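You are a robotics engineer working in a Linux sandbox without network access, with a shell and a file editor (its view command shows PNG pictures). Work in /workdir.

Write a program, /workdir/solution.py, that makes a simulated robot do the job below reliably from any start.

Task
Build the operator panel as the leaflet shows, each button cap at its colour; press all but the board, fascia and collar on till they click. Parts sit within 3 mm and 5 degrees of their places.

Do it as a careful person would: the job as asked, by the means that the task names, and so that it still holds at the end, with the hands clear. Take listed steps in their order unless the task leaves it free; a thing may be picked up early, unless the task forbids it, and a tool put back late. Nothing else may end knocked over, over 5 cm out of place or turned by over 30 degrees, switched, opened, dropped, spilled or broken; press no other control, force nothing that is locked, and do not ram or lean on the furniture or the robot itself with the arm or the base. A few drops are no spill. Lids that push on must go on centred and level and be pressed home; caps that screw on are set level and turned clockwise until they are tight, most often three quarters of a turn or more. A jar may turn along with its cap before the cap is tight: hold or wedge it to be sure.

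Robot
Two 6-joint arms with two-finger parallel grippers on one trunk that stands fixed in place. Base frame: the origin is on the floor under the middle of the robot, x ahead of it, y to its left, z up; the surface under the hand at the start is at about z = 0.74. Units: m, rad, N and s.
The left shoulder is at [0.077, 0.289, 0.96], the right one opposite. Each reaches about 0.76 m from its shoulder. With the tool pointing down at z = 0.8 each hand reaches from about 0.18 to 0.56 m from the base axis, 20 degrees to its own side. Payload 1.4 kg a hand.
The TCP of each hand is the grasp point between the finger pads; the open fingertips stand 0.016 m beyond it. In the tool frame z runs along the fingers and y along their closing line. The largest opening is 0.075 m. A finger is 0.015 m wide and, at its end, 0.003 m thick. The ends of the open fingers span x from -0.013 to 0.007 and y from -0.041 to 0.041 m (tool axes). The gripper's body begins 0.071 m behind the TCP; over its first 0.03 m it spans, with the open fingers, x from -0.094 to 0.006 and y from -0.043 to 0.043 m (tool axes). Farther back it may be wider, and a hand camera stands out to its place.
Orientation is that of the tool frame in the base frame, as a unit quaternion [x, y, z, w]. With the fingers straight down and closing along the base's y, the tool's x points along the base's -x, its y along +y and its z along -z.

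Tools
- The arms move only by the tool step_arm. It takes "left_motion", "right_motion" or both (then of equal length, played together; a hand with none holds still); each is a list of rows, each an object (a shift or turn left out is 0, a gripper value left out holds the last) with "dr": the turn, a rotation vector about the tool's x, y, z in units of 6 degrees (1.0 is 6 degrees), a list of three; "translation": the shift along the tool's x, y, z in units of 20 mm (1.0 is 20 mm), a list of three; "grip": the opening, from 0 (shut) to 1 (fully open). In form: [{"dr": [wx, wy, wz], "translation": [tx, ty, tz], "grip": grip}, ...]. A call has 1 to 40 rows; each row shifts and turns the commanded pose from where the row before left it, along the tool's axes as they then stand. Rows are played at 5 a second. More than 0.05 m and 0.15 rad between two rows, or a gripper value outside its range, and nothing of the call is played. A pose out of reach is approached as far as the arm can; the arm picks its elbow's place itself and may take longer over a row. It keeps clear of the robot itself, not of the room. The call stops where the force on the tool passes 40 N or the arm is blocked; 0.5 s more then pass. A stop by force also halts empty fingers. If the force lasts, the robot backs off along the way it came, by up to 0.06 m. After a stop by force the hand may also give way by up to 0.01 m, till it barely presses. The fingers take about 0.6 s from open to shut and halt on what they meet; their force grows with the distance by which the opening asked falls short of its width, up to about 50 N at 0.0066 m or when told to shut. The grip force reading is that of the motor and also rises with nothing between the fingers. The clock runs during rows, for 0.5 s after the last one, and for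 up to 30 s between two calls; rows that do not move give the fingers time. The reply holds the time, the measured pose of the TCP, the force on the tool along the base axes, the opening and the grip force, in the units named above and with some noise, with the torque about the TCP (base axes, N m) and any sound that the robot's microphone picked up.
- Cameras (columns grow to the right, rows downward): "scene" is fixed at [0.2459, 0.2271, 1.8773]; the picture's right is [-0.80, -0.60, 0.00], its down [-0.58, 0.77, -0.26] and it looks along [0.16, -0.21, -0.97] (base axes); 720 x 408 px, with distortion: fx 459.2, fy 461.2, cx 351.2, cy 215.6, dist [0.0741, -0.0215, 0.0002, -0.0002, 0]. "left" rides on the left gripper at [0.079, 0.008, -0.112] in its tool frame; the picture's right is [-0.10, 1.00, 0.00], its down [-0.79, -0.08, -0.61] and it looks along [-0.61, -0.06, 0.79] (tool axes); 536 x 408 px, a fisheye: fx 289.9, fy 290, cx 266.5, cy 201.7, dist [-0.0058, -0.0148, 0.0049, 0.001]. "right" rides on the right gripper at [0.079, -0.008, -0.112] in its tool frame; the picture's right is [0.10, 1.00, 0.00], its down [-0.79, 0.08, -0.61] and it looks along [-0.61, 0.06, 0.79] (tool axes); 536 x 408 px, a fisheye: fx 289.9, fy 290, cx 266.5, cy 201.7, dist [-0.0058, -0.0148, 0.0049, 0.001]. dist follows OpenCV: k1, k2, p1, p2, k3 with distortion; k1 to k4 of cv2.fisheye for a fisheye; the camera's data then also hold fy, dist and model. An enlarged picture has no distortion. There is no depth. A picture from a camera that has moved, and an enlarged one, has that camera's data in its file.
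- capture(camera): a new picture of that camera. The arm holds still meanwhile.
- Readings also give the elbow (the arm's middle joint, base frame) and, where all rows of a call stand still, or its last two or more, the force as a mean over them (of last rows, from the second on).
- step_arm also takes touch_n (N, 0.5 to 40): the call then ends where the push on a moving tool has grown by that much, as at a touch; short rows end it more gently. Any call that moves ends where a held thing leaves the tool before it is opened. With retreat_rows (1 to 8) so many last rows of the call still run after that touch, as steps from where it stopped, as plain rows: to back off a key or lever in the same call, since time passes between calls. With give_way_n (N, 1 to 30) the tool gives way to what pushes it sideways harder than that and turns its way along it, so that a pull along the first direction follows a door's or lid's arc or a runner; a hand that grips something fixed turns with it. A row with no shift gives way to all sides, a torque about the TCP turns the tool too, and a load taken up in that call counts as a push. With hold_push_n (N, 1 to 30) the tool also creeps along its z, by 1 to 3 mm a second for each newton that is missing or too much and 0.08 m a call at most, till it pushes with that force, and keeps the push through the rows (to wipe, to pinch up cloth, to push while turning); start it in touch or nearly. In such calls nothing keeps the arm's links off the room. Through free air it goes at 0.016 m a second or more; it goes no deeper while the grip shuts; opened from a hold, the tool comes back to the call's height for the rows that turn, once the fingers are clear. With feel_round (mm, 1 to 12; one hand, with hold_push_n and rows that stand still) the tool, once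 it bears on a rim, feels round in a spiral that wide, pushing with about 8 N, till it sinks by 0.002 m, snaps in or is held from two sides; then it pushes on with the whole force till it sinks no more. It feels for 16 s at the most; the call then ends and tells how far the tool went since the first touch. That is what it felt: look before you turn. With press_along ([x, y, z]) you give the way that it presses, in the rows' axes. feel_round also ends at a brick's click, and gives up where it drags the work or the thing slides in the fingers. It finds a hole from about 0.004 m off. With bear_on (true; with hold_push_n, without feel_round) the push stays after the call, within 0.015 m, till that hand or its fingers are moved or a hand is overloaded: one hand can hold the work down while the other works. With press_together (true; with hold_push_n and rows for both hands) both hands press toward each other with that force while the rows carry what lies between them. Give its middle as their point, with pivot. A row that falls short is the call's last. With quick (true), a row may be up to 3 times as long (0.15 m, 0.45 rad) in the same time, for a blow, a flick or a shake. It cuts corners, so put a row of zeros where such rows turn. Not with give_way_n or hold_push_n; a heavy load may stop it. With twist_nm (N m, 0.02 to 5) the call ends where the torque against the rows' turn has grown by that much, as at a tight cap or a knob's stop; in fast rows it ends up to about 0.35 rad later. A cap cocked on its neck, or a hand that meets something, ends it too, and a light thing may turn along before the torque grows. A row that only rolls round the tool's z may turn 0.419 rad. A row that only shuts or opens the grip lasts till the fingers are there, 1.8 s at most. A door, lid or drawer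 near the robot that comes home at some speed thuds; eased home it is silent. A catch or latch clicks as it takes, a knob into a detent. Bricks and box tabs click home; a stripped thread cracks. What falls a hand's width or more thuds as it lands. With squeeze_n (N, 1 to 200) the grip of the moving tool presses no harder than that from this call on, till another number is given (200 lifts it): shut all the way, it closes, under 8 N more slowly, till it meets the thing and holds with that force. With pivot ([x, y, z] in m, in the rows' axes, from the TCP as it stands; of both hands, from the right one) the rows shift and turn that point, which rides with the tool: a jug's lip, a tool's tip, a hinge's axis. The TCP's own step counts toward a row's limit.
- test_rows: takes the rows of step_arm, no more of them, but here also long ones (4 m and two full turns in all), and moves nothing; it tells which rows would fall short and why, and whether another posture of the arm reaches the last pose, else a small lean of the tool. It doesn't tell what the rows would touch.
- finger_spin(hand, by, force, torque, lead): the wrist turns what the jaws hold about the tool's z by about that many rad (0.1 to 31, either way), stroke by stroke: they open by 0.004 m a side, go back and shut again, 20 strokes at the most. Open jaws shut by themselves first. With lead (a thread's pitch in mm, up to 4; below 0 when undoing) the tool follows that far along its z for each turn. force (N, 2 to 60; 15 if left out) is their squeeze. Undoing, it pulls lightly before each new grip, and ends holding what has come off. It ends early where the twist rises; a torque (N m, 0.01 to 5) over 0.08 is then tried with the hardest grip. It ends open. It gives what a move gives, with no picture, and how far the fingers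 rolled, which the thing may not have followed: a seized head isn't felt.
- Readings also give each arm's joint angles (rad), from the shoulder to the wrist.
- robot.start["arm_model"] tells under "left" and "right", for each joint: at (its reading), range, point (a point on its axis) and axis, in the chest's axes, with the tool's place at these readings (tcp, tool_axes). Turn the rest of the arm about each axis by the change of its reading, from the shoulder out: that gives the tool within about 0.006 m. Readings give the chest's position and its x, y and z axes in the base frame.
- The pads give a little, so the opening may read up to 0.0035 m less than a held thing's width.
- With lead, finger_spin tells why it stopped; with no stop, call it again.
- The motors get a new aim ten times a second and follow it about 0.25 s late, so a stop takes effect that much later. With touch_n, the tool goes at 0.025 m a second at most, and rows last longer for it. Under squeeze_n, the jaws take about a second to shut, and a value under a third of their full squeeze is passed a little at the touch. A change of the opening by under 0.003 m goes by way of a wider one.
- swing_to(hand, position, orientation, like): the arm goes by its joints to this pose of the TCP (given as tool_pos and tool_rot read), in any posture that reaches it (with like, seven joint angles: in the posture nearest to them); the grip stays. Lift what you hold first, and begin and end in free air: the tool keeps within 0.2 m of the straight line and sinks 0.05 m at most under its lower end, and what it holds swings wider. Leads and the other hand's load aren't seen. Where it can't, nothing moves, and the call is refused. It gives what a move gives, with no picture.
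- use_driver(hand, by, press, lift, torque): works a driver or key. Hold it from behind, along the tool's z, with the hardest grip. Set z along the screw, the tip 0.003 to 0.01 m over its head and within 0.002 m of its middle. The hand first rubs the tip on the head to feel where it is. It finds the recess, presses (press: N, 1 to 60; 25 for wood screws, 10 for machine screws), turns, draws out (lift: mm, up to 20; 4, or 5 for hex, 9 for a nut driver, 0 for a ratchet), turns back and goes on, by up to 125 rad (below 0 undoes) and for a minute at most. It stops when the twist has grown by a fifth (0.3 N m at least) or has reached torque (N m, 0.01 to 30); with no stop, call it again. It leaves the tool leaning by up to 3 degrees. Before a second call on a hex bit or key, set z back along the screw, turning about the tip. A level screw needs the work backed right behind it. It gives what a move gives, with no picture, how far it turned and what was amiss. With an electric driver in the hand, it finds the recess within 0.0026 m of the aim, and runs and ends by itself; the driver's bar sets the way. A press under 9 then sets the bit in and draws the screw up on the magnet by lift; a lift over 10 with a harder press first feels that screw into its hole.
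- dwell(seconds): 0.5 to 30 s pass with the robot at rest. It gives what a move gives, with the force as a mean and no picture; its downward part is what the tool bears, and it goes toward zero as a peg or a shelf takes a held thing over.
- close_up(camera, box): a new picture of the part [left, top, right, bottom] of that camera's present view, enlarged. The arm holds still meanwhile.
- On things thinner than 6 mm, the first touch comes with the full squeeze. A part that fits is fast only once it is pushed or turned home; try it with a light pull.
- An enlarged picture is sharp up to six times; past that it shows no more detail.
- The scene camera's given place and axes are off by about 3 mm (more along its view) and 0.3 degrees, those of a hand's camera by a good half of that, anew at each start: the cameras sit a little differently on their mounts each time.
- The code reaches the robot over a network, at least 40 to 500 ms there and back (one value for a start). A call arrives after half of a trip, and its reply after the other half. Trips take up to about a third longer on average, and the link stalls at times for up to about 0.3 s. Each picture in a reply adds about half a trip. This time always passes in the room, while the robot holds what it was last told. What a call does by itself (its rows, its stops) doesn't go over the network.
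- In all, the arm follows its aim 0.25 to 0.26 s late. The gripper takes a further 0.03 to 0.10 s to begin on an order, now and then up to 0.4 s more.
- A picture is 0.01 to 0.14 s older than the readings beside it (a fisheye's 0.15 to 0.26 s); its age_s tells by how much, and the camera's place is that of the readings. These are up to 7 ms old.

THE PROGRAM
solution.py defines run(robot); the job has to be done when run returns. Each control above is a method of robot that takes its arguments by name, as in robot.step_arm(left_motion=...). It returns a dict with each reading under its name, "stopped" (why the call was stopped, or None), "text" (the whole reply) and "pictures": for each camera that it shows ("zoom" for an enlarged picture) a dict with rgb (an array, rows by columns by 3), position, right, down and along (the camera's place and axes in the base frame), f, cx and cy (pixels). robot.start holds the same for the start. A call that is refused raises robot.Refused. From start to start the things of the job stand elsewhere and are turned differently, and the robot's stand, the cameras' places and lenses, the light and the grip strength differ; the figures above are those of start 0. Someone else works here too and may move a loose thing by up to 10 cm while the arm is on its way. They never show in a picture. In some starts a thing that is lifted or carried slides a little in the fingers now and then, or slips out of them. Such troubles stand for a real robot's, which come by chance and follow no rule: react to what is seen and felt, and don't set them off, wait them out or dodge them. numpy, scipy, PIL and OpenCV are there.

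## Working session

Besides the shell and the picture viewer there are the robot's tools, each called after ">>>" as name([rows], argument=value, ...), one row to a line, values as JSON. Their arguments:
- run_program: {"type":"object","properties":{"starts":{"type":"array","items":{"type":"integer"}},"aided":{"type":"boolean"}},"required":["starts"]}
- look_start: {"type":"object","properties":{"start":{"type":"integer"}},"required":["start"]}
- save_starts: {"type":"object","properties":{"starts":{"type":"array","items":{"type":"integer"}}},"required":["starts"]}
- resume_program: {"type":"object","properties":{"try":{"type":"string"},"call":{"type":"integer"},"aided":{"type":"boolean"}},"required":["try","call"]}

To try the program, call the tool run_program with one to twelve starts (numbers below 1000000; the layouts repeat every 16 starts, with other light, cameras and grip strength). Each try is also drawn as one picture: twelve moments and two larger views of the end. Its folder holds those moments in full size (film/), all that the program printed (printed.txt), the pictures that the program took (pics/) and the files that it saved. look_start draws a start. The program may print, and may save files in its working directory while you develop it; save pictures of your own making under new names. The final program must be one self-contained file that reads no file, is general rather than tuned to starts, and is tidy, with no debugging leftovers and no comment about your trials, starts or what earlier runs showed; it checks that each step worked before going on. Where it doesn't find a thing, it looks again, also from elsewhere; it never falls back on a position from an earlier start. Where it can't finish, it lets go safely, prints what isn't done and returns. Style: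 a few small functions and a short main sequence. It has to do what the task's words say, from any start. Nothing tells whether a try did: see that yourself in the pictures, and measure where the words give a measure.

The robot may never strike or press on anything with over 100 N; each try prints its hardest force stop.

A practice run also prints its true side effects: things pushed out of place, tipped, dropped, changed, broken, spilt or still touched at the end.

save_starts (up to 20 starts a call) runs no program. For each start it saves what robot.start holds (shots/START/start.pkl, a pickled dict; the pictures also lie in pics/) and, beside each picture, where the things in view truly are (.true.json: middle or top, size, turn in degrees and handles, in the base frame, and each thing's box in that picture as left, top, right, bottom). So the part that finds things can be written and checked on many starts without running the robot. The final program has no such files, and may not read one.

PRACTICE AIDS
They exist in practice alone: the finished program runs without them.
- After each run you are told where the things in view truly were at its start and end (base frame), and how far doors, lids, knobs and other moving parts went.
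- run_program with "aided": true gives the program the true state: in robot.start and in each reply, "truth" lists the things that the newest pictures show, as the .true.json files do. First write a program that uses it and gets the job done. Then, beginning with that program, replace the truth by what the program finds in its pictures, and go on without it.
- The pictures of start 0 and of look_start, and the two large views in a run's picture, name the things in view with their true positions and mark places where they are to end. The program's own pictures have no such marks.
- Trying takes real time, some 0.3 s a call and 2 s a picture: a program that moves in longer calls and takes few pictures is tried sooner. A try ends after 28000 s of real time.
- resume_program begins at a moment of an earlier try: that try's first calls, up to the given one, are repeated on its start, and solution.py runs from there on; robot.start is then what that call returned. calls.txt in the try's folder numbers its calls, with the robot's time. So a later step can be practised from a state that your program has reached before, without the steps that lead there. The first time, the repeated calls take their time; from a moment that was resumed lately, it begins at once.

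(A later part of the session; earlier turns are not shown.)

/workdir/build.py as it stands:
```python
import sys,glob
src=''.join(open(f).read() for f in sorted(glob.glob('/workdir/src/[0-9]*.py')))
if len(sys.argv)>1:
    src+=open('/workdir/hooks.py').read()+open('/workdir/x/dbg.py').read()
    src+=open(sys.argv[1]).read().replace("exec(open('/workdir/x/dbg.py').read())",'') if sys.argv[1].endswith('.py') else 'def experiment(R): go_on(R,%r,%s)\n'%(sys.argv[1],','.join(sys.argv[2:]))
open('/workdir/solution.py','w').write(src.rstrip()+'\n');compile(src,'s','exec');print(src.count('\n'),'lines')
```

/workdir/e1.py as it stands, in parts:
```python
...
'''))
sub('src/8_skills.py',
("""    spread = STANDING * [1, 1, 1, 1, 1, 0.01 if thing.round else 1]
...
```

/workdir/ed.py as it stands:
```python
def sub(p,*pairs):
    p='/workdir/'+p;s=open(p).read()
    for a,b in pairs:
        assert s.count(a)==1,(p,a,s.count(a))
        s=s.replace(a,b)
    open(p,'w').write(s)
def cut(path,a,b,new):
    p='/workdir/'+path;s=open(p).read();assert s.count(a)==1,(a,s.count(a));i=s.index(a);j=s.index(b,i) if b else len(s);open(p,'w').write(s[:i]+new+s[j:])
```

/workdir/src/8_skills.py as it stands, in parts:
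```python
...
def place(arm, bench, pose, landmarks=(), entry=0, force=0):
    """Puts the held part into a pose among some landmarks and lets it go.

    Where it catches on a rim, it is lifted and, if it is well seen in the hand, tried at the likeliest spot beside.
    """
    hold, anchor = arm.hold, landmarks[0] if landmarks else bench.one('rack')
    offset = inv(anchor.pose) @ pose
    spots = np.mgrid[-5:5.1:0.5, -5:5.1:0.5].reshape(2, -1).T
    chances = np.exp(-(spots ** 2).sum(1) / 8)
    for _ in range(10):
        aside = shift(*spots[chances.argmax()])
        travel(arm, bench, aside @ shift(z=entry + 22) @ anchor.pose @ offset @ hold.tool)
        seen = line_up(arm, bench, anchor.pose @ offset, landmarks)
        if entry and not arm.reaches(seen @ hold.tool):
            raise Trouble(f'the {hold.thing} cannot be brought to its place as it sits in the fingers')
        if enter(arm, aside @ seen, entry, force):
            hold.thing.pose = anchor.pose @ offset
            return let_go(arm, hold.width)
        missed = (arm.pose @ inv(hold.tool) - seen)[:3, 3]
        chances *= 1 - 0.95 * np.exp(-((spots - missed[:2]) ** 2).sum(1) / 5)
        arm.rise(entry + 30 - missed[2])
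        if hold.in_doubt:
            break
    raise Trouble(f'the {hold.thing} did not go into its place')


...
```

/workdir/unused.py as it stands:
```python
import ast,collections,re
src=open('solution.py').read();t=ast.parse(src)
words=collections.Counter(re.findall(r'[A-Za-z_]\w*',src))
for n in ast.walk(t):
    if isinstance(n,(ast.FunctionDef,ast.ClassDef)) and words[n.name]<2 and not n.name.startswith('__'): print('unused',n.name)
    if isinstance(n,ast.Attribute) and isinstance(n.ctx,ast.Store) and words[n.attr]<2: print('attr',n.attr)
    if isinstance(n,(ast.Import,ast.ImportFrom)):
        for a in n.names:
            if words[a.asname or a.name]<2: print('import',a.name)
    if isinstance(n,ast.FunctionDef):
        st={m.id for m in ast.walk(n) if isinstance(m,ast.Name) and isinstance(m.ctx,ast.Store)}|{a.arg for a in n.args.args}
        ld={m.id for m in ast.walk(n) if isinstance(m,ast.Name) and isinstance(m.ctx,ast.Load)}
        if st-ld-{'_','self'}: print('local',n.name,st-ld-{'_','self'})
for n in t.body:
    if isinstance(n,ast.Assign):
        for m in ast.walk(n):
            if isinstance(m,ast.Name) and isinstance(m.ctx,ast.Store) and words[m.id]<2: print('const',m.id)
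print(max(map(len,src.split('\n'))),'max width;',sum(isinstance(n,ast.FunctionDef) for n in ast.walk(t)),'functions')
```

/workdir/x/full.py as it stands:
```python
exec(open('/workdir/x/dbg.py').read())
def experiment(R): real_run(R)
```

```bash
cd /workdir && python t68.py | cut -c1-220
```

```text
cap      p<22 first tries 118 caught  6 | ok: hover -0.0±1.0  0.1±0.6 end  0.4±0.6 -0.1±0.6 | caught  6: hover  0.6±1.2  0.3±0.4 slid to  2.3±0.4  0.4±0.2
cap      p<70 first tries  32 caught  9 | ok: hover -0.5±1.6  0.1±0.5 end -0.2±1.1 -0.3±0.9 | caught 23: hover -1.0±2.3  0.3±0.8 slid to  3.4±1.4  0.4±0.7
knob     p<22 first tries  26 caught  2 | ok: hover  0.1±1.2  0.3±0.5 end  0.3±0.6 -0.1±0.5 | caught  2: hover -0.1±0.2 -0.1±0.6 slid to  2.1±0.7  0.3±0.2
knob     p<70 first tries  24 caught  9 | ok: hover -0.3±1.5  0.1±0.6 end -0.3±0.9 -0.2±0.6 | caught 30: hover -1.0±2.2 -0.0±0.8 slid to  3.1±1.5  0.1±0.7
relay    p<22 first tries  46 caught  8 | ok: hover -0.4±1.4 -0.1±0.6 end  0.4±0.7  0.2±0.6 | caught 15: hover -1.0±1.7  0.5±0.9 slid to  1.3±1.6  0.1±0.9
relay    p<70 first tries  14 caught  3 | ok: hover -0.4±0.9  0.0±0.8 end  0.9±1.6  0.4±0.7 | caught  6: hover  1.5±4.8  0.4±1.6 slid to  3.9±3.2  0.3±1.5
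rivet    p<22 first tries  78 caught  2 | ok: hover  0.0±1.0 -0.1±0.5 end  0.6±1.0  0.2±0.7 | caught  2: hover  0.1±0.1 -1.3±0.6 slid to  1.3±1.1 -0.0±0.1
rivet    p<70 first tries  32 caught  4 | ok: hover -0.3±1.3 -0.3±0.8 end  0.6±1.1  0.4±1.1 | caught 14: hover -1.7±2.0  0.0±0.5 slid to  2.3±1.5  0.3±0.8
mushroom p<22 first tries  13 caught  1 | ok: hover -0.3±1.5  0.1±1.0 end -0.1±0.8 -0.0±0.6 | caught  2: hover -1.1±0.6 -0.4±1.0 slid to  3.3±1.0  0.4±0.2
mushroom p<70 first tries  13 caught  1 | ok: hover -0.3±1.0  0.0±0.6 end  0.7±0.7 -0.2±0.6 | caught  1: hover -0.5±0.0 -0.1±0.0 slid to  3.6±0.0 -0.2±0.0
collar   p<22 first tries  16 caught  1 | ok: hover -0.4±1.0  0.2±0.7 end  0.5±0.4 -0.0±0.6 | caught  1: hover -2.2±0.0  0.9±0.0 slid to  2.6±0.0  0.1±0.0
collar   p<70 first tries   9 caught  1 | ok: hover -0.7±1.2  0.2±0.7 end  0.5±1.0  0.1±0.5 | caught  8: hover -0.1±1.8 -0.4±2.0 slid to  1.5±2.0 -0.1±1.9
screen   p<22 first tries  19 caught  4 | ok: hover  0.1±1.2 -0.3±0.7 end  0.3±0.8  0.4±0.4 | caught 17: hover -9.5±7.3 -0.6±0.8 slid to -7.4±6.7 -0.3±0.8
screen   p<70 first tries  13 caught  2 | ok: hover -0.2±1.3  0.2±0.5 end -0.2±0.7  0.2±0.9 | caught  2: hover  1.0±0.1 -0.3±0.5 slid to  3.2±0.1  0.2±1.3
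board    p<22 first tries  22 caught  6 | ok: hover -0.6±1.5 -0.2±0.6 end -0.0±0.7 -0.1±0.7 | caught  9: hover -0.5±1.5 -0.3±0.9 slid to  0.3±1.3 -0.1±1.2
board    p<70 first tries   9 caught  2 | ok: hover -0.5±1.2  0.0±0.8 end  0.3±0.6 -0.1±0.7 | caught  2: hover  0.9±0.4 -0.4±0.0 slid to  1.4±0.1  0.7±0.4
fascia   p<22 first tries   2 caught  0 | ok: hover  0.4±0.3 -0.8±0.0 end  0.2±0.3 -0.2±0.2 | caught  0: hover - slid to -
fascia   p<70 first tries  26 caught  3 | ok: hover  0.2±1.3 -0.0±0.8 end  0.4±0.6 -0.1±0.5 | caught  3: hover -1.6±1.4 -0.1±1.2 slid to  0.9±1.7 -0.6±1.0
window   p<22 first tries  16 caught  0 | ok: hover -0.3±0.8 -0.2±0.5 end  0.8±0.6  0.1±0.7 | caught  0: hover - slid to -
window   p<70 first tries  10 caught  0 | ok: hover -0.2±0.6 -0.1±0.8 end  0.3±1.0  0.0±0.7 | caught  0: hover - slid to -

cap p<22  [-9,-3) 1/1 [-3,-2) 4/4 [-2,-1) 16/17 [-1,0) 51/53 [0,1) 53/55 [1,2) 16/19 [2,9) 4/4
cap p<37  [-9,-3) 1/7 [-3,-2) 7/9 [-2,-1) 3/11 [-1,0) 16/24 [0,1) 10/14 [1,2) 3/5 [2,9) 2/2
cap p<70  [-9,-3) 0/1 [-3,-2) 2/3 [-2,-1) 4/7 [-1,0) 0/8 [0,1) 6/10 [1,2) 1/7 [2,9) 1/1
relay p<22  [-9,-3) 5/7 [-3,-2) 2/3 [-2,-1) 20/24 [-1,0) 48/52 [0,1) 46/54 [1,2) 13/13 [2,9) 4/4
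relay p<37  [-9,-3) 2/3 [-3,-2) 0/0 [-2,-1) 14/14 [-1,0) 14/17 [0,1) 17/18 [1,2) 4/5 [2,9) 1/1
relay p<70  [-9,-3) 0/4 [-3,-2) 0/1 [-2,-1) 2/6 [-1,0) 2/2 [0,1) 7/11 [1,2) 1/2 [2,9) 0/0
('cap', 25.0, 2) [-1.   0.4  1.  -0.1  2.6 -0.3]
('cap', 25.0, 3) [-1.4 -0.7  2.3 -0.1  2.7  0.5]
('knob', 35.0, 1) [-4.  -1.1  2.3 -0.7  2.6 -0.5]
('knob', 35.0, 2) [-5.2 -1.   2.  -0.1  3.   0.3]
('knob', 35.0, 3) [-2.2  0.4  2.2  0.6  2.6  0.7]
('knob', 35.0, 4) [-1.1 -0.2  2.6 -0.3  3.  -0.3]
('knob', 35.0, 5) [-6.4 -0.4  2.2 -0.9  2.8 -0.5]
('knob', 35.0, 6) [-1.5  0.9  1.2  0.5  1.5  0.7]
('knob', 35.0, 8) [-7.3 -1.   1.8 -0.   1.8 -0.5]
('cap', 40.0, 0) [-1.2  1.9  3.2 -0.3  4.6 -0.8]
('cap', 40.0, 1) [-5.9  1.3  3.6  1.4  4.8  0.9]
('knob', 50.0, 3) [-2.2  0.4  2.3  0.4  2.4  0.6]
('cap', 30.0, 0) [-1.4 -0.2  2.1 -0.   1.4  0.1]
('cap', 30.0, 1) [-2.1  0.6  0.4  1.  -0.1 -0.3]
('cap', 30.0, 2) [-8.3  0.2 -0.3  1.4  0.5  1.6]
('knob', 30.0, 0) [-1.7  0.3  1.9  0.2  2.7 -0. ]
('cap', 25.0, 0) [-3.7  0.6  3.   0.4  3.7  0.4]
('cap', 25.0, 1) [-1.2 -0.1  1.8  0.3  3.   1.1]
('knob', 50.0, 1) [-1.4  0.9  3.   1.4  2.   1.5]
('knob', 40.0, 1) [-1.7  0.2  4.8  1.   5.9  0.4]
('cap', 30.0, 0) [-1.2  0.3  3.1  0.4  2.9 -0.1]
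```

```bash
cd /workdir && awk '/=====.*knob.*p35/{f=1} f{print; n++} n>75{exit}' runs/037_start122/log.txt | cut -c1-170; cat x/dbg.py | head -80
```

```text
def wrapf(name,after=None,before=None):
    f=globals()[name]
    def g(*a,**k):
        pre=before(*a,**k) if before else None
        r=f(*a,**k)
        if after: after(r,pre,*a,**k)
        return r
    globals()[name]=g
f1=lambda v:' '.join('%.1f'%x for x in v)
lastq=lambda:'%d q%.2f'%(REC.fits[-1]['n'],REC.fits[-1]['q'])
CUR={}
def pitch_of(m,T=None):
    T=(m.start if T is None else T)@m.grasp.tool;return np.arctan2(T[2,0]*-1,-T[2,2])/DEG
wrapf('sight',lambda r,p,arm,b,t:log('  sight',lastq() if r is not t.pose else '%d hidden'%REC.n,'st%.2f'%steepness((arm.pose@arm.mount)[:3,3],t),f1(tw(inv(t.pose)@r)[[0,1,2,5]])))
def _pk(b,m): CUR.clear();log('=====',REC.n,m.thing,m.arm.side[0],'p%.0f w%.0f'%(pitch_of(m),m.grasp.width),m.start[:2,3].round(),'->',m.end[:2,3].round(),'FINAL' if m.final else 'aside',*(['tipped',m.thing.tipped,'-> p%.0f tilt %.0f'%(pitch_of(m,m.end),tilt(m.end)/DEG)] if m.thing.tipped else []),*(['SKEW'] if not m.thing.round and abs(m.turn[0,1])>.1 else []))
wrapf('pick',lambda r,p,b,m:log('  REPLAN') if not r else log('  picked w%.1f'%m.arm.hold.width,f1(tw(inv(m.grasp.tool@PAD)@m.arm.hold.tool@PAD)[[0,2,4]])),_pk)
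wrapf('check_hold',lambda r,p,v,b,h:log('  hold',lastq(),f1(tw(inv(PAD)@inv(h.tool)@p@PAD))),lambda v,b,h:h.tool.copy())
wrapf('find_shift',lambda r,p,v,l,pt,o:log('  shift',lastq(),'joint %.2f'%REC.fits[-2]['q'],f1(apply(r,pt)-pt),'refine',f1(apply(REC.fits[-1]['T']@inv(REC.fits[-1]['T0']),pt)-pt)))
def _lu(r,p,arm,*a): CUR.update(h=arm.hold,pose=r)
wrapf('line_up',_lu)
def _re(s,pose):
    m=norm((s.calibration.true_pose(s.calibration.command(pose))-pose)[:3,3])
    if m>.7: log('  reach miss %.1f'%m)
    return _re0(s,pose)
_re0=Arm.reaches;Arm.reaches=_re
def rel(arm): return f1(tw(inv(shift(*CUR['pose'][:3,3]))@arm.pose@inv(CUR['h'].tool)@inv(CUR['pose'])@shift(*CUR['pose'][:3,3])))
def wrapm(name):
    f=getattr(Arm,name)
    def g(s,*a,**k):
        n=REC.n;r=f(s,*a,**k)
        log('   ',REC.n,name,'x%d'%(REC.n-n),f1(a[2:]),':',rel(s) if CUR and s.hold else f1((s.pose-a[0])[:3,3]),'Fz %.1f'%s.force,'SNAP' if s.clicked() and s.hold or s.clicked() and name=='press' else '')
        return r
    setattr(Arm,name,g)
wrapm('lower');wrapm('press')
wrapf('enter',lambda r,p,*a:r or log('  CAUGHT',REC.n))
wrapf('thumb',before=lambda *a:log('  THUMB'))
wrapf('inspect',lambda r,p,*a:log('  inspect',lastq(),f1(tw(inv(REC.fits[-1]['T0'])@REC.fits[-1]['T']))))
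wrapf('recover',before=lambda arms,b,t,a:log('  RECOVER',REC.n,t,'AFRESH'*a))
wrapf('read_colours',lambda r,p,a,b,s:log('  colours',REC.n,*[x.colour for x in s]))
SEATS=steps_of_leaflet();steps_of_leaflet=lambda:SEATS
def _sn(r,p,arms,bench,*a): snap(arms,bench,'',seats=[(s.done,s.colour) for s in sum(SEATS,[])])
wrapf('make_room',_sn);wrapf('fill_seat',_sn)
wrapf('first_look',lambda r,p,arms:snap(arms,r,'surveyed'))
def go_on(R,run,n,count=99):
    arms,bench,x=restore(R,run,n);seats=sum(SEATS,[])
    for s,(d,c) in zip(seats,x.get('seats',())): s.done,s.colour=d,c
    if 'seats' not in x: search(arms,bench,bench.one('housing').centre());persist(arms,bench,partial(make_room,arms,bench,seats))
    for step in SEATS:
        while count and not all(s.done for s in step): persist(arms,bench,partial(fill_seat,arms,bench,step));count-=1
```

```bash
cd /workdir && grep -n "=====.*knob" runs/037_start122/log.txt | cut -c1-120; awk '/=====.*knob.*FINAL/{f=1} f{print; n++} n>90{exit}' runs/037_start122/log.txt | grep -v sight | cut -c1-130
```

```text
218:===== 631 knob l p10 w22 [243. 158.] -> [485. 225.] FINAL
230:===== 657 knob l p40 w22 [ 430. -233.] -> [446. 225.] FINAL
===== 631 knob l p10 w22 [243. 158.] -> [485. 225.] FINAL
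    639 lower x4  : -1.2 0.5 -0.3 Fz 0.9 
    644 lower x3  : 0.4 -0.2 0.4 Fz 1.0 
  picked w20.9 -0.1 -0.5 -0.2
  hold 649 q0.98 0.4 0.0 -0.2 0.0 0.1 -0.0
  shift 649 q0.79 joint 0.67 1.2 0.9 1.8 refine 0.1 0.5 -0.0
    652 lower x2  : -1.0 0.4 11.8 0.1 0.2 0.0 Fz -0.3 
    654 lower x2  : 0.8 -0.3 5.4 -0.2 -0.1 0.1 Fz 1.1 
    655 press x1 10.0 : 0.4 -1.1 -2.0 -0.0 -0.0 0.1 Fz 1.2 SNAP
@657 
===== 657 knob l p40 w22 [ 430. -233.] -> [446. 225.] FINAL
    666 lower x6  : 0.4 0.1 -0.6 Fz 0.4 
    671 lower x3  : -0.8 -0.7 -1.0 Fz -0.2 
  picked w20.6 0.6 1.0 0.1
  hold 676 q0.98 1.0 0.1 0.0 -0.0 0.2 0.0
  shift 676 q0.89 joint 0.56 -0.6 0.1 0.7 refine -0.0 0.2 0.0
    679 lower x2  : 0.4 -0.5 11.2 0.1 -0.1 -0.1 Fz 0.4 
    683 lower x4  : 4.2 0.3 7.5 -0.1 -0.6 0.1 Fz 6.2 
    684 press x1 4.0 : 5.3 0.2 7.3 -0.1 -0.6 0.1 Fz 6.2 
  CAUGHT 684
  hold 689 q0.96 0.1 0.0 -0.2 -0.0 0.1 0.0
  shift 689 q0.94 joint 0.59 -0.2 -0.4 1.1 refine -0.0 0.2 0.0
    692 lower x2  : -1.6 0.5 9.6 0.1 0.6 0.1 Fz -0.7 
    695 lower x3  : 4.9 0.1 7.1 -0.3 -1.2 0.0 Fz 5.2 
    696 press x1 4.0 : 5.9 -0.7 7.2 -0.5 -1.3 0.1 Fz 4.8 
  CAUGHT 696
  hold 701 q0.92 0.1 0.0 -0.2 0.1 0.1 -0.1
  shift 701 q0.89 joint 0.59 -0.0 -0.2 1.0 refine -0.0 0.2 0.0
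    704 lower x2  : 1.2 -0.3 10.0 -0.0 -0.0 -0.2 Fz -0.3 
    707 lower x3  : 3.5 -0.4 7.3 0.0 -0.9 0.1 Fz 4.1 
    708 press x1 4.0 : 5.3 -0.8 7.4 0.2 -1.3 -0.0 Fz 4.9 
  CAUGHT 708
  hold 713 q0.87 -0.0 -0.0 0.1 -0.0 0.2 0.0
  shift 713 q0.94 joint 0.57 0.0 1.1 1.0 refine -0.0 0.2 0.0
    716 lower x2  : 0.8 -0.8 12.2 -0.1 0.2 -0.2 Fz -0.9 
    720 lower x4  : 3.8 -0.0 7.3 -0.3 -0.9 0.0 Fz 5.7 
    721 press x1 4.0 : 4.4 -0.9 7.1 -0.1 -1.2 -0.0 Fz 5.0 
  CAUGHT 721
  hold 726 q1.00 0.1 -0.0 -0.2 0.0 0.1 -0.0
  shift 726 q0.94 joint 0.60 -0.1 -0.8 1.0 refine -0.0 0.2 0.0
    729 lower x2  : 1.6 1.0 10.1 -0.1 -0.4 0.3 Fz 0.2 
    732 lower x3  : 3.3 -1.2 7.5 -0.1 -0.6 -0.2 Fz 4.0 
    733 press x1 4.0 : 4.9 -1.3 7.4 0.2 -1.1 -0.0 Fz 5.7 
  CAUGHT 733
  hold 738 q0.94 0.2 0.0 -0.3 -0.0 0.1 0.0
  shift 738 q0.94 joint 0.58 0.4 1.3 0.7 refine 0.2 0.2 0.1
    741 lower x2  : 1.1 -0.0 11.6 -0.1 -0.2 0.2 Fz 0.3 
    745 lower x4  : 4.2 -1.3 7.4 0.0 -1.3 -0.2 Fz 3.0 
    746 press x1 4.0 : 5.4 -0.4 7.9 -0.4 -1.5 -0.2 Fz 5.5 
  CAUGHT 746
  hold 751 q0.96 0.1 0.1 -0.2 -0.0 0.1 0.0
  shift 751 q0.89 joint 0.59 -0.2 -0.5 0.8 refine -0.0 0.2 0.0
    754 lower x2  : 2.1 0.4 11.2 0.1 -0.4 0.1 Fz 0.4 
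    758 lower x4  : 5.0 -0.8 7.8 -0.1 -1.0 -0.2 Fz 5.6 
    759 press x1 4.0 : 5.8 -1.3 7.9 -0.3 -1.2 -0.2 Fz 4.2 
  CAUGHT 759
  hold 764 q0.93 -0.1 -0.1 0.2 -0.0 0.1 0.0
  shift 764 q0.89 joint 0.60 0.2 -0.5 0.8 refine 0.1 0.1 0.1
    767 lower x2  : -0.2 -0.9 11.0 -0.2 0.0 -0.1 Fz 0.9 
    771 lower x4  : 4.0 -0.6 7.7 0.0 -0.9 -0.1 Fz 6.0 
    772 press x1 4.0 : 5.3 -0.9 7.7 -0.2 -1.3 -0.3 Fz 5.2 
  CAUGHT 772
  hold 777 q0.94 -0.1 -0.0 0.1 -0.0 0.1 0.0
  shift 777 q0.94 joint 0.58 -0.6 1.0 1.1 refine -0.1 0.1 0.0
    781 lower x3  : -1.5 -0.3 10.3 -0.1 0.2 0.3 Fz 1.1 
    784 lower x3  : -0.6 -0.2 2.4 0.1 0.3 0.2 Fz 1.2 
    785 press x1 10.0 : 0.4 -0.4 -1.2 0.2 -0.2 0.3 Fz 7.7 SNAP
@787 
===== 787 collar r p25 w44 [ 342. -355.] -> [475.  65.] FINAL
    795 lower x4  : 0.3 0.1 -0.7 Fz -0.1 
    800 lower x3  : 2.4 1.0 0.7 Fz 0.5 
  picked w42.3 -2.2 0.3 0.0
  hold 805 q0.72 0.3 -0.2 0.1 0.1 0.0 -0.1
  shift 805 q0.74 joint 0.77 2.2 -1.5 -0.0 refine 0.1 0.2 0.0
    809 lower x3  : -0.3 -0.4 17.5 -0.0 0.2 0.2 Fz -0.1 
    816 lower x7  : 1.4 0.4 -0.4 -0.1 -0.1 0.1 Fz 5.3 
  shift 820 q0.97 joint 0.60 -0.0 -0.4 1.0 refine -0.3 -0.2 -0.0
  inspect 820 q0.95 1.2 0.2 -0.6 0.1 -0.2 0.2
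@820 
===== 820 mushroom r p25 w36 [ 336. -279.] -> [477.  63.] FINAL
    827 lower x4  : 1.9 0.5 0.2 Fz -0.2 
    832 lower x3  : 0.7 0.3 -0.4 Fz 0.0 
  picked w34.2 -0.5 0.6 0.1
```

```bash
cd /workdir && for f in runs/0[23]*/log.txt; do grep -B4 -H "slipped" $f | cut -c1-150 | sed 's/runs\///; s/\/log.txt//' ; done | grep -E "=====|picked|slipped|hold|lower" | tail -60
```

```text
037_start112-  hold 464 q0.69 -0.1 0.0 0.3 0.0 0.2 0.0
037_start112-    467 lower x2  : 0.3 -0.4 19.6 0.2 -0.4 -0.8 Fz 6.8 
037_start112-    468 lower x1  : 0.1 -0.2 19.1 0.2 -0.5 -0.7 Fz 9.0 
037_start112:  RECOVER 471 the rivet has slipped out of the fingers 
```

```bash
cd /workdir && cat src/6_survey.py
```

```text
# ---------------------------------------------------------------- calibrating

RESTING = np.array([20, 20, 3, 0.01, 0.01, 0.3])
UNCALIBRATED = np.array([30, 30, 25, 0.06, 0.06, 0.1])
PARKED = (-45, 250, 260, 0)
OVERVIEWS = ((30, 370, 300, 15), (30, 410, 300, 25), (45, 400, 300, 25), (15, 370, 300, 20),
             (40, 300, 270, 5), (55, 340, 300, 15))


def fingertips(arm):
    """Where the open fingers truly are, from where they were expected, and how sure that is."""
    fingers = both_fingers(FINGER, arm.width)
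    view = arm.look(apply(arm.pose, np.vstack(fingers)), 4)
    view.hand = view.cover([apply(view.tool, [[x, y, z] for y in (-70, 70) for x, z in (
        (6.5, -9), (6.5, -50), (-100, -50), (-30, 35))])])
    pieces = [(finger, DARKER, False) for finger in fingers]
    T = view.search(pieces, view.tool @ shift(*np.outer((-0.5, 0, 0.87), np.arange(-3, 4, 1.5))), 5)
    T, quality, _ = view.fit(pieces, T, (1.5, 1.5, 1.5, 0.002, 0.002, 0.003), prior=view.tool)
    return quality, (inv(view.tool) @ T)[:3, 3]


def find_mount(arm):
    """Corrects the place of the camera on the hand by the sight of the fingers."""
    sights = []
    for station in (PARKED, (-20, 330, 260, 0), (0, 300, 240, 0), (20, 300, 240, 0)):
        arm.go(arm.station(*station), width=OPEN)
        sights.append(fingertips(arm))
        if sum(quality > 0.85 for quality, _ in sights) == 2:
            break
    best = sorted(sights, key=lambda sight: -sight[0])[:2]
    arm.mount = shift(*-np.mean([offset for _, offset in best], 0)) @ arm.given_mount


def housing_in(view):
    """The pose of the housing in a wide view, and its covariance; or None."""
    for blob in blobs(view.colours['white'], 1500):
        T, length, width = rectangle(view, blob, 19)
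        if 200 < length < 360 and 120 < width < 260:
            facing = T @ turn('z', np.pi * (T[0, 1] < 0))
            T, quality, covariance = view.locate(SHAPES['housing'], facing, UNCALIBRATED, 20)
            if quality > 0.75:
                return T, covariance
    return None


def find_housing(arm, housing):
    """Looks for the housing. Its first sighting fixes its pose for both arms."""
    for station in OVERVIEWS:
        arm.go(arm.station(*station))
        view = arm.close_up(WIDE)
        view.gain = arm.gain = view.bench_gain()
        found = housing_in(view)
        if found:
            housing = housing or Thing('housing', level(found[0]))
            arm.learn(view, *found, housing.pose)
            return housing
    raise Trouble('the housing was not found')


def varied_views(arm, housing, count):
    """Poses that show the housing, in postures as unlike each other as can be."""
    inward, radius, z, swivel, pitch = np.mgrid[0:65:8, 240:560:40, 140:300:50, -45:46:15, -10:41:10].reshape(5, -1)
    poses = arm.station(inward, radius, z, pitch, swivel)
    q, room = arm.calibration.joints(poses)
    pixels = arm.fisheye(apply(housing.pose, ring(0, 0, 30, 110, 65)), poses)
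    good = ((room > 0.15) & ((pixels > (40, 15)) & (pixels < (496, 300))).all((1, 2))
            & (pixels[..., 1].mean(1) < 200) & (norm(poses[:, :3, 3] - housing.centre(), axis=1) < 290)
            & (poses[:, 0, 3] < housing.centre()[0]) & ((poses @ arm.mount)[:, 0, 3] > 190))
    poses, q = poses[good], q[good]
    distance = norm(q - arm.calibration.joints(arm.pose)[0], axis=1)
    chosen = []
    for _ in range(min(count, len(poses))):
        chosen.append(distance.argmax())
        distance = np.minimum(distance, norm(q - q[chosen[-1]], axis=1))
    return poses[sorted(chosen, key=lambda k: q[k, 5])]


def calibrate(arm, housing):
    for pose in varied_views(arm, housing, 8):
        arm.go(pose)
        view = arm.look(housing.body(), 15)
        T, quality, covariance = view.locate(housing.pieces, housing.pose, UNCALIBRATED, 30)
        if quality > 0.75:
            arm.learn(view, T, covariance, housing.pose)
    if len(arm.calibration.sights) < 5:
        raise Trouble(f'the {arm.side} arm could not be calibrated')


# ---------------------------------------------------------------- finding things

WIDE = (90, 15, 446, 270)
SURVEY = ((40, 390, 300, 15), (5, 390, 300, 15), (-25, 390, 300, 15),
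          (-25, 230, 260, 0), (10, 230, 260, 0), (45, 230, 260, 0))
SECOND_SURVEY = ((55, 330, 230, 0), (40, 480, 260, 25), (20, 480, 260, 25), (20, 330, 230, 0),
                 (-10, 330, 230, 0), (-10, 470, 260, 20), (-45, 330, 250, 5), (-10, 170, 230, -10),
                 (35, 170, 230, -10), (70, 230, 240, 0))
KINDS_BY_COLOUR = {'red': ('mushroom',), 'orange': ('cap', 'relay'), 'yellow': ('cap', 'collar'),
                   'green': ('cap',), 'blue': ('cap', 'screen'),
                   'white': ('cap', 'knob', 'rivet', 'window', 'screen')}

INVENTORY = {'rack': 1, 'board': 1, 'screen': 1, 'relay': 2, 'fascia': 1, 'rivet': 4,
             'window': 1, 'cap': 6, 'knob': 2, 'collar': 1, 'mushroom': 1}


def colour_of(view, pixels):
    """The strong colour that fills a good part of some pixels, else white."""
    index = tuple(np.clip(pixels, 0, len(view.rgb) - 1).astype(int).T[::-1])
    shares = {name: view.colours[name][index].mean() for name in HUES}
    name = max(shares, key=shares.get)
    return name if shares[name] > 0.3 else 'white'


def is_plausible(view, thing):
    """Tells whether a part is wholly in view, rests on the table and, upside down, shows its hole or shank."""
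    if view.clear(view.pixels(thing.body())).mean() <= 0.8 or abs(thing.body()[:, 2].min()) >= 6:
        return False
    return thing.tipped < 2 or view.fit(thing.pieces[2:], thing.pose, RESTING / 100, reaches=(2,))[1] > 0.4


class Bench:
    """The table and what is known to stand on it."""

    def __init__(self, housing):
        x, y, yaw = np.mgrid[-150:151:8, 130:300:5, -14:15:1.5].reshape(3, -1)
        self.stands = housing.pose @ shift(x, y) @ turn('z', yaw * DEG)
        self.votes = np.zeros(len(x))
        self.things = [housing, Thing('leaflet', self.stands[0])]
        self.edge = np.zeros((0, 2), np.float32)
        self.failures = []

    def all(self, kind):
        return [thing for thing in self.things if thing.kind == kind]

    def one(self, kind):
        return next(iter(self.all(kind)), None)

    def others(self, thing):
        return [other for other in self.things if other is not thing]

    def missing(self):
        return [kind for kind, count in INVENTORY.items() if len(self.all(kind)) < count]

    def add(self, thing):
        """Adds a part. Of two in one place, the less sure is dropped."""
        self.things.append(thing)
        rivals = [other for other in self.things if other.loose
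                  and norm(other.centre() - thing.centre()) < (other.size[1] + thing.size[1]) / 3]
        if len(rivals) > 1:
            self.things.remove(min(rivals, key=lambda other: other.sureness))

    def forget_table(self):
        """Forgets the loose parts that stand on the bare table."""
        self.things = [thing for thing in self.things if not thing.loose or thing.body()[:, 2].min() > 2]

    def panel(self):
        """The housing and the parts that are fitted to it."""
        return [thing for thing in self.things if not thing.loose and thing.kind not in ('rack', 'leaflet')]

    def unexplained(self, view, mask):
        """The part of a mask that lies over the table and on nothing that is known."""
        edge = np.linspace(self.edge, np.roll(self.edge, 1, 0), 30).reshape(-1, 2)
        table = view.cover([view.in_front(np.c_[edge, np.zeros(len(edge))])])
        table = cv2.erode(np.uint8(table), np.ones((7, 7), np.uint8)) > 0
        known = view.cover([view.in_front(thing.body()) for thing in self.things], 2 + view.f / 250)
        return mask & table & ~view.hand & ~known

    def extend(self, view):
        """Adds the table top that a wide view shows."""
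        for blob in blobs(view.colours['bench'], 3000):
            points = view.ground(blob[::7], 0)
            points = points[norm(points - view.eye, axis=1) < 900, :2]
            self.edge = cv2.convexHull(np.float32(np.r_[self.edge, points]))[:, 0]

    def add_rack(self, view):
        """Looks for the rack in front of the housing."""
        guess = self.one('housing').pose @ shift(y=-150)
        T, quality, _ = view.locate(SHAPES['rack'], guess, RESTING, 40, self.things, 1)
        if quality > 0.8 and view.clear(view.pixels(apply(T, ring(0, 0, 9, 90, 14)))).all():
            self.things.append(Thing('rack', level(T)))

    def place_leaflet(self, view):
        """Lets a view vote for the poses of the leaflet that have paper inside and table outside."""
        table = cv2.GaussianBlur(np.float32(view.colours['bench']) - 0.5, (0, 0), 1)
        table[view.cover([view.in_front(thing.body()) for thing in self.things if thing.kind != 'leaflet'])] = 0
        for margin in (-15, -4, 4, 15):
            rim = [(x, abs(margin) * (0.42 if margin < 0 else -1), max(-margin, 0)) for x in range(-180, 181, 40)]
            rim += [(side * (210 + 2 * margin), 0.42 * z, z) for side in (-1, 1) for z in range(8, 80, 12)]
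            pixels = view.pixels(apply(self.stands, rim))
            self.votes += np.sign(margin) * (view.at(table, pixels) * view.clear(pixels)).sum(1)
        self.one('leaflet').pose = self.stands[self.votes.argmax()]

    def add_plate(self, arm, view, kind, colour):
        """Looks for the board or the fascia by its colour."""
        for blob in blobs(self.unexplained(view, view.colours[colour]), 500)[:2]:
            T, length, width = rectangle(view, blob, 5)
            if 120 < length < 300 and 60 < width < 220 and not self.one(kind):
                near = arm.look(apply(T, ring(0, 0, 20, 110, 70)), 25)
                guesses = T @ turn('z', np.arange(4) * np.pi / 2)
                T, quality, _ = max((near.locate(SHAPES[kind], guess, RESTING, 40, self.things, 2)
                                     for guess in guesses), key=lambda found: found[1])
                if quality > 0.7:
                    self.add(Thing(kind, level(T)))

    def identify(self, view, point):
        """The small part that a close-up shows near a point, or None."""
        patches = blobs(self.unexplained(view, ~view.colours['bench']), 150)
        if not patches:
            return None
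        blob = min(patches, key=lambda blob: norm(blob - view.pixels(point), axis=1).min())
        T, length, _ = rectangle(view, blob, 12)
        colour = colour_of(view, blob)
        best = (0.72, None)
        for kind, quarters in product(KINDS_BY_COLOUR[colour], range(3)):
            if quarters and kind not in TOPPLERS:
                continue
            thing = Thing(kind, T, colour)
            yaws = np.arange(0, 360, 12) if quarters == 1 else np.arange(0, 1 if thing.round else 180, 6)
            guesses = T @ turn('z', yaws * DEG) @ thing.rest(quarters)
            guess = view.search(thing.pieces, guesses, 8 + length / 4, self.things)
            thing.pose, quality, _ = view.fit(thing.pieces, guess, RESTING * [1, 1, 0.5, 1, 1, 1], self.things,
                                              axes=guess @ inv(thing.rest(quarters)))
            quality -= 0.06 * (quarters > 0)
            if quality > best[0] and is_plausible(view, thing):
                thing.settle()
                thing.sureness = quality - norm(point - view.eye) / 3000
                best = (quality, thing)
        return best[1]

    def drop_absent(self, view):
        """Forgets the loose parts in whose place a view shows bare table."""
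        for thing in [thing for thing in self.things if thing.loose]:
            if view.depth(thing.body()).min() > 40 and view.clear(view.pixels(thing.body())).all():
                covered = view.cover([apply(thing.pose, solid) for solid in thing.solids])
                if view.colours['bench'][covered].mean() > 0.65:
                    self.things.remove(thing)

    def scan(self, arm):
        """Takes a wide view and brings what is known up to date with it."""
        view = arm.close_up(WIDE)
        self.extend(view)
        self.drop_absent(view)
        self.place_leaflet(view)
        if not self.one('rack'):
            self.add_rack(view)
        for kind, colour in (('board', 'green'), ('fascia', 'black')):
            if not self.one(kind):
                self.add_plate(arm, view, kind, colour)
        for blob in blobs(self.unexplained(view, ~view.colours['bench']), 25):
            T, length, width = rectangle(view, blob, 12)
            point = apply(T, [0, 0, 12])
            if 6 < width < 90 and length < 130 and norm(point - view.eye) < 680:
                thing = self.identify(arm.look(point, length / 2 + 16), point)
                if thing:
                    self.add(thing)


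def first_look(arms):
    """Calibrates both arms on the housing and looks over the table."""
    bench = None
    arms[1].go(arms[1].station(*PARKED))
    for arm in arms:
        find_mount(arm)
        housing = find_housing(arm, bench and bench.one('housing'))
        calibrate(arm, housing)
        bench = bench or Bench(housing)
        for station in SURVEY:
            arm.go(arm.station(*station))
            bench.scan(arm)
        arm.go(arm.station(*PARKED))
    return bench
```

```bash
cd /workdir && grep -H RECOVER runs/0[23]*/log.txt | sed 's/runs\///; s/\/log.txt//' | cut -c1-130; grep -B12 -A25 "RECOVER" runs/037_start115/log.txt | cut -c1-130 | head -70
```

```text
023_start1:  RECOVER 156 the left arm was stopped: stopped in row 2 (left hand): the force on the tool passed its limit at 40 N (t
023_start3:  RECOVER 544 the green cap does not sit in its place
023_start3:  RECOVER 552 the green cap is not where it was
023_start3:  RECOVER 728 the housing is not where it was
023_start3:  RECOVER 873 no cap can be brought to its place
023_start3:  RECOVER 987 no cap can be brought to its place
023_start3:  RECOVER 1094 no cap can be brought to its place
023_start3:  RECOVER 1204 no cap can be brought to its place
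023_start5:  RECOVER 277 the relay did not go into its place
023_start5:  RECOVER 321 the window is not where it was
023_start5:  RECOVER 360 the fascia is not seen in the hand
023_start5:  RECOVER 364 the fascia is not seen in the hand
023_start5:  RECOVER 696 the green cap does not sit in its place
023_start9:  RECOVER 134 the board is not where it was
023_start9:  RECOVER 179 the screen was not gripped
023_start9:  RECOVER 627 the housing is not where it was
023_start9:  RECOVER 747 the knob does not sit in its place
023_start9:  RECOVER 755 the knob is not where it was
023_start9:  RECOVER 866 no knob can be brought to its place
023_start9:  RECOVER 975 no knob can be brought to its place
024_start5:  RECOVER 255 the fingers did not get down to the relay
025_start0:  RECOVER 146 the relay is not where it was
025_start0:  RECOVER 160 the relay is not where it was
025_start0:  RECOVER 173 the relay is not where it was
025_start0:  RECOVER 187 the relay is not where it was
025_start13:  RECOVER 383 the fascia is not seen in the hand
025_start13:  RECOVER 417 the fascia is not seen in the hand
025_start13:  RECOVER 450 the fascia is not seen in the hand
025_start13:  RECOVER 485 the fascia is not seen in the hand
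026_start32:  RECOVER 227 the relay is not where it was
026_start34:  RECOVER 263 no relay can be brought to its place
026_start34:  RECOVER 267 no relay can be brought to its place
026_start34:  RECOVER 270 no relay can be brought to its place
026_start34:  RECOVER 273 no relay can be brought to its place
026_start36:  RECOVER 289 the rivet is not where it was
026_start36:  RECOVER 481 no rivet can be brought to its place
026_start36:  RECOVER 601 no rivet can be brought to its place
026_start36:  RECOVER 721 no rivet can be brought to its place
026_start36:  RECOVER 838 no rivet can be brought to its place
027_start36:  RECOVER 481 no rivet can be brought to its place
028_start38:  RECOVER 206 the board is not where it was
028_start38:  RECOVER 213 the board is not where it was
028_start38:  RECOVER 220 the board is not where it was
028_start38:  RECOVER 227 the board is not where it was
028_start39:  RECOVER 211 the housing is not where it was
028_start39:  RECOVER 283 the screen is not where it was
028_start40:  RECOVER 346 the rivet is not where it was
028_start40:  RECOVER 357 the rivet is not where it was
028_start40:  RECOVER 367 the rivet is not where it was
028_start40:  RECOVER 377 the rivet is not where it was
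028_start40:  RECOVER 441 the rivet is not where it was
028_start40:  RECOVER 463 the fingers did not get down to the rivet
028_start40:  RECOVER 488 the fingers did not get down to the rivet
028_start40:  RECOVER 511 the fingers did not get down to the rivet
028_start50:  RECOVER 412 the fingers did not get down to the fascia
028_start50:  RECOVER 433 the fingers did not get down to the fascia
030_start106:  RECOVER 201 the relay is not where it was
030_start106:  RECOVER 305 the fascia is not where it was
030_start107:  RECOVER 212 the relay is not where it was
030_start107:  RECOVER 603 the colours on the fascia could not be matched with the caps
030_start107:  RECOVER 720 the colours on the fascia could not be matched with the caps
030_start107:  RECOVER 837 the colours on the fascia could not be matched with the caps
030_start107:  RECOVER 954 the colours on the fascia could not be matched with the caps
030_start107:  RECOVER 1071 the colours on the fascia could not be matched with the caps
030_start107:  RECOVER 1188 the colours on the fascia could not be matched with the caps
030_start108:  RECOVER 467 the orange cap is not where it was
033_start105:  RECOVER 316 the screen did not go into its place 
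033_start99:  RECOVER 259 the fascia is not where it was 
034_start1:  RECOVER 154 dropped 
034_start1:  RECOVER 179 dropped 
034_start1:  RECOVER 297 dropped 
034_start1:  RECOVER 432 dropped 
034_start1:  RECOVER 462 dropped 
034_start5:  RECOVER 157 dropped 
034_start5:  RECOVER 185 dropped 
034_start5:  RECOVER 244 dropped 
034_start5:  RECOVER 270 dropped 
034_start5:  RECOVER 298 dropped 
034_start5:  RECOVER 324 dropped 
034_start7:  RECOVER 152 dropped 
034_start7:  RECOVER 178 dropped 
034_start7:  RECOVER 211 dropped 
034_start7:  RECOVER 247 dropped 
034_start7:  RECOVER 274 dropped 
034_start8:  RECOVER 161 dropped 
034_start8:  RECOVER 186 dropped 
034_start8:  RECOVER 214 dropped 
034_start8:  RECOVER 359 dropped 
034_start8:  RECOVER 425 dropped 
034_start8:  RECOVER 453 dropped 
035_start2:  RECOVER 154 dropped 
035_start2:  RECOVER 203 the yellow cap was not gripped 
035_start2:  RECOVER 307 dropped 
035_start2:  RECOVER 362 the yellow cap was not gripped 
035_start2:  RECOVER 496 dropped 
035_start4:  RECOVER 157 dropped 
035_start4:  RECOVER 181 dropped 
035_start4:  RECOVER 197 the rivet is not where it was 
035_start4:  RECOVER 249 the rivet cannot be brought to its place as it sits in the fingers 
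035_start4:  RECOVER 250 there is no free place for the rivet 
035_start4:  RECOVER 251 there is no free place for the rivet AFRESH
035_start4:  RECOVER 252 there is no free place for the rivet 
035_start4:  RECOVER 253 there is no free place for the rivet AFRESH
035_start4:  RECOVER 254 there is no free place for the rivet 
035_start4:  RECOVER 272 dropped 
035_start6:  RECOVER 153 dropped 
035_start6:  RECOVER 297 the rivet is not seen in the hand 
035_start6:  RECOVER 317 the rivet is not seen in the hand 
035_start6:  RECOVER 418 the rivet is not seen in the hand AFRESH
035_start6:  RECOVER 419 there is no free place for the rivet 
035_start6:  RECOVER 420 there is no free place for the rivet AFRESH
035_start6:  RECOVER 421 there is no free place for the rivet 
035_start6:  RECOVER 439 dropped 
035_start6:  RECOVER 645 the rivet is not seen in the hand 
035_start6:  RECOVER 794 the rivet did not go into its place 
035_start6:  RECOVER 795 there is no free place for the rivet AFRESH
035_start6:  RECOVER 796 there is no free place for the rivet 
035_start6:  RECOVER 797 there is no free place for the rivet AFRESH
035_start6:  RECOVER 798 there is no free place for the rivet 
035_start6:  RECOVER 813 dropped 
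035_start6:  RECOVER 870 the rivet cannot be stood up again 
035_start6:  RECOVER 873 the rivet cannot be stood up again 
035_start6:  RECOVER 876 the rivet cannot be stood up again AFRESH
035_start6:  RECOVER 998 the rivet cannot be stood up again 
035_start6:  RECOVER 1002 the rivet cannot be stood up again 
035_start6:  RECOVER 1005 the rivet cannot be stood up again AFRESH
035_start6:  RECOVER 1058 the rivet cannot be stood up again 
035_start6:  RECOVER 1062 the rivet cannot be stood up again AFRESH
035_start6:  RECOVER 1118 the rivet cannot be stood up again 
035_start9:  RECOVER 154 dropped 
035_start9:  RECOVER 230 the rivet is not where it was 
035_start9:  RECOVER 308 dropped 
035_start9:  RECOVER 335 dropped 
036_start101:  RECOVER 283 the relay does not sit in its place 
036_start101:  RECOVER 307 the board is not where it was 
036_start101:  RECOVER 338 the housing was not found again AFRESH
036_start101:  RECOVER 358 the housing was not found again 
036_start101:  RECOVER 378 the housing was not found again AFRESH
036_start101:  RECOVER 398 the housing was not found again 
036_start102:  RECOVER 589 the board is not where it was 
036_start96:  RECOVER 325 the board is not where it was 
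036_start96:  RECOVER 359 the board is not where it was 
036_start96:  RECOVER 396 the board is not where it was AFRESH
036_start96:  RECOVER 532 the board is not where it was 
036_start96:  RECOVER 566 the board is not where it was AFRESH
036_start96:  RECOVER 729 the board is not where it was 
036_start97:  RECOVER 392 the window is not where it was 
036_start98:  RECOVER 219 the screen is not where it was 
037_start112:  RECOVER 365 the rivet is not where it was 
037_start112:  RECOVER 471 the rivet has slipped out of the fingers 
037_start112:  RECOVER 742 the rivet did not go into its place 
037_start115:  RECOVER 142 the board is not where it was 
037_start115:  RECOVER 292 the right arm was stopped in row 8 (right hand): the held thing left the tool; the commanded pose is no
037_start117:  RECOVER 424 the fascia is not where it was 
037_start117:  RECOVER 897 no mushroom can be brought to its place 
037_start117:  RECOVER 900 no mushroom can be brought to its place 
037_start117:  RECOVER 903 no mushroom can be brought to its place AFRESH
037_start117:  RECOVER 915 no mushroom can be brought to its place 
037_start124:  RECOVER 748 the board is not where it was 
037_start126:  RECOVER 284 the relay is not where it was 
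@138 surveyed
@138 
===== 138 board l p5 w34 [621. 415.] -> [474.  41.] FINAL
  RECOVER 142 the board is not where it was 
===== 146 board l p5 w34 [627. 330.] -> [474.  41.] FINAL
  sight 149 q0.93 st0.77 -2.0 0.7 1.0 -0.0
    153 lower x4  : 1.4 -0.2 1.7 Fz 0.6 
  sight 155 q0.94 st0.74 -0.1 -0.4 0.7 0.0
    161 lower x6  : 0.5 -0.3 1.4 Fz -0.4 
  picked w32.9 -0.8 -0.8 -0.0
  hold 166 q0.91 0.2 -0.0 0.1 0.2 0.4 -0.4
  shift 166 q0.99 joint 0.99 0.2 -0.8 0.8 refine 0.0 -0.0 0.0
    169 lower x2  : 0.8 -0.9 31.3 -0.3 -0.2 -0.1 Fz -0.7 
    175 lower x6  : 2.3 -0.0 8.5 -0.3 -0.4 0.2 Fz 5.9 
  CAUGHT 175
  hold 179 q0.89 -0.0 0.0 0.0 0.0 0.1 -0.0
  shift 179 q0.99 joint 0.99 0.7 0.5 1.2 refine 0.0 0.0 0.0
    183 lower x3  : -3.0 0.7 26.3 0.2 0.3 0.0 Fz -0.7 
    191 lower x8  : -1.1 -0.3 -0.4 0.0 0.0 -0.2 Fz 4.6 
  shift 195 q0.98 joint 0.94 -0.5 0.2 1.1 refine 0.0 0.0 -0.0
  inspect 195 q0.90 0.2 -0.3 0.4 -0.2 -0.1 -0.2
@195 
===== 195 screen l p5 w32 [459. 292.] -> [496.  54.] FINAL
  sight 198 q0.88 st0.88 1.3 -0.9 -0.4 0.1
    203 lower x5  : -0.6 0.1 0.9 Fz 0.4 
  sight 205 q0.90 st0.84 0.1 0.3 0.5 -0.3
    208 lower x3  : 1.1 0.1 0.9 Fz 0.0 
  picked w31.0 -1.0 -0.5 -0.2
  hold 213 q0.97 0.1 -0.0 -0.6 0.0 0.5 0.0
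--
  shift 266 q0.84 joint 0.81 -0.7 -0.8 0.7 refine -0.3 -0.1 0.1
    269 lower x2  : -0.1 1.0 9.4 -0.2 -0.3 0.1 Fz 0.1 
    273 lower x4  : 0.9 1.3 4.4 0.1 -0.0 0.0 Fz 4.9 
    274 press x1 12.0 : 1.0 1.2 -1.3 0.5 0.5 -0.3 Fz 5.5 SNAP
@276 
===== 276 fascia r p10 w35 [ 540. -231.] -> [ 560. -180.] aside
  sight 280 q0.92 st0.79 1.5 1.7 -1.0 0.1
    284 lower x4  : -1.4 -0.2 -1.3 Fz 0.9 
  sight 286 q0.93 st0.72 -0.2 0.1 0.1 -0.0
    289 lower x3  : -0.5 -0.8 -0.7 Fz 0.3 
  picked w34.7 0.4 0.6 -0.0
   ! 292 stopped in row 8 (right hand): the held thing left the tool; the commanded pose is now the measured one
  RECOVER 292 the right arm was stopped in row 8 (right hand): the held thing left the tool; the commanded pose is now the measure
===== 303 fascia r p15 w70 [ 527. -235.] -> [ 536. -228.] aside
  sight 306 q0.83 st0.68 0.8 0.7 -1.7 -0.2
    310 lower x4  : 0.1 -0.6 0.8 Fz -0.6 
  sight 312 q0.82 st0.61 1.3 0.7 0.2 0.2
    315 lower x3  : -0.0 0.5 -0.0 Fz 0.9 
  picked w69.3 0.3 0.2 -0.0
  hold 320 q0.85 0.3 -0.0 0.3 0.2 0.4 0.1
    325 lower x4  : -0.6 -0.3 -1.0 -0.1 -0.0 0.1 Fz -1.0 
    330 lower x5  : -0.3 1.3 -1.8 0.3 -0.1 -0.0 Fz 1.2 
===== 332 fascia r p35 w35 [ 536. -228.] -> [473.  41.] FINAL
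  sight 335 q0.89 st0.58 3.3 0.6 -0.6 -0.1
    340 lower x5  : -0.5 -0.4 -0.2 Fz -0.7 
  sight 342 q0.84 st0.47 -0.0 0.5 0.0 -0.0
    345 lower x3  : -1.7 -0.4 -1.3 Fz 1.6 
  picked w34.2 1.7 0.2 0.3
  hold 350 q0.73 -0.0 0.1 0.3 0.1 -0.1 0.2
  shift 350 q0.91 joint 0.91 -0.4 2.6 0.3 refine -0.0 -0.0 0.0
    352 lower x1  : -2.9 -0.4 27.0 -0.3 0.7 0.2 Fz -1.3 
    355 lower x3  : 0.0 1.0 23.2 0.1 -0.3 -0.2 Fz 0.1 
  CAUGHT 355
  hold 359 q0.65 0.1 0.0 0.2 -0.1 0.2 -0.0
  shift 359 q0.77 joint 0.77 1.5 -1.6 -1.7 refine -0.0 -0.0 0.0
    361 lower x1  : -1.1 -2.7 27.6 -0.3 0.2 0.0 Fz -2.9 
    369 lower x8  : 0.4 0.2 1.2 0.5 -0.1 -0.1 Fz 1.5 
  shift 373 q1.00 joint 0.75 -0.8 0.2 0.0 refine 0.0 -0.0 -0.0
```

```bash
cd /workdir && cp -r src old/src_ctx10a && python - <<'E'
import ed
ed.sub('src/8_skills.py',
("""    Where it catches on a rim, it is lifted and, if it is well seen in the hand, tried at the likeliest spot beside.
""","""    Where it catches on a rim, it is lifted and, if it is well seen in the hand, tried at the likeliest spot
    beside the track it slid along. The aim is surest along the closing line of the fingers.
"""),
("""    chances = np.exp(-(spots ** 2).sum(1) / 8)
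""","""    chances = np.exp(-(spots ** 2).sum(1) / 8 - (spots @ (pose @ hold.tool)[:2, 1]) ** 2 / 10)
"""),
("""        chances *= 1 - 0.95 * np.exp(-((spots - missed[:2]) ** 2).sum(1) / 5)
""","""        for spot in np.linspace(aside[:2, 3], missed[:2], 3):
            chances *= 1 - 0.55 * np.exp(-((spots - spot) ** 2).sum(1) / 4)
"""))
import numpy as np
for slide in ((5,0),(2.5,0),None):
    spots = np.mgrid[-5:5.1:0.5, -5:5.1:0.5].reshape(2, -1).T
    chances = np.exp(-(spots ** 2).sum(1) / 8 - spots[:,1] ** 2 / 10);o=[]
    for _ in range(10):
        a=spots[chances.argmax()];o.append(tuple(a.tolist()))
        for spot in np.linspace(a,slide if slide else a,3): chances *= 1 - 0.55 * np.exp(-((spots - spot) ** 2).sum(1) / 4)
    print(slide,o)
E
python build.py && python unused.py; python build.py x/full.py
```

```text
(5, 0) [(0.0, 0.0), (-1.5, 0.0), (-0.5, -1.5), (-0.5, 1.5), (-3.0, 0.0), (-2.0, -1.5), (-2.0, 1.5), (0.0, 2.5), (0.0, -2.5), (-3.5, 1.0)]
(2.5, 0) [(0.0, 0.0), (-1.5, 0.0), (-2.5, -0.5), (-1.0, 2.0), (-1.0, -2.0), (-3.0, 1.0), (-3.0, -1.5), (0.5, 3.0), (1.0, -3.0), (-2.5, 2.0)]
None [(0.0, 0.0), (-2.5, 0.0), (2.5, 0.0), (0.0, -2.0), (0.0, 2.0), (-2.5, 2.0), (2.5, -2.0), (-2.5, -2.0), (2.5, 2.0), (4.5, 0.0)]
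1947 lines
unused run
119 max width; 184 functions
2059 lines
```

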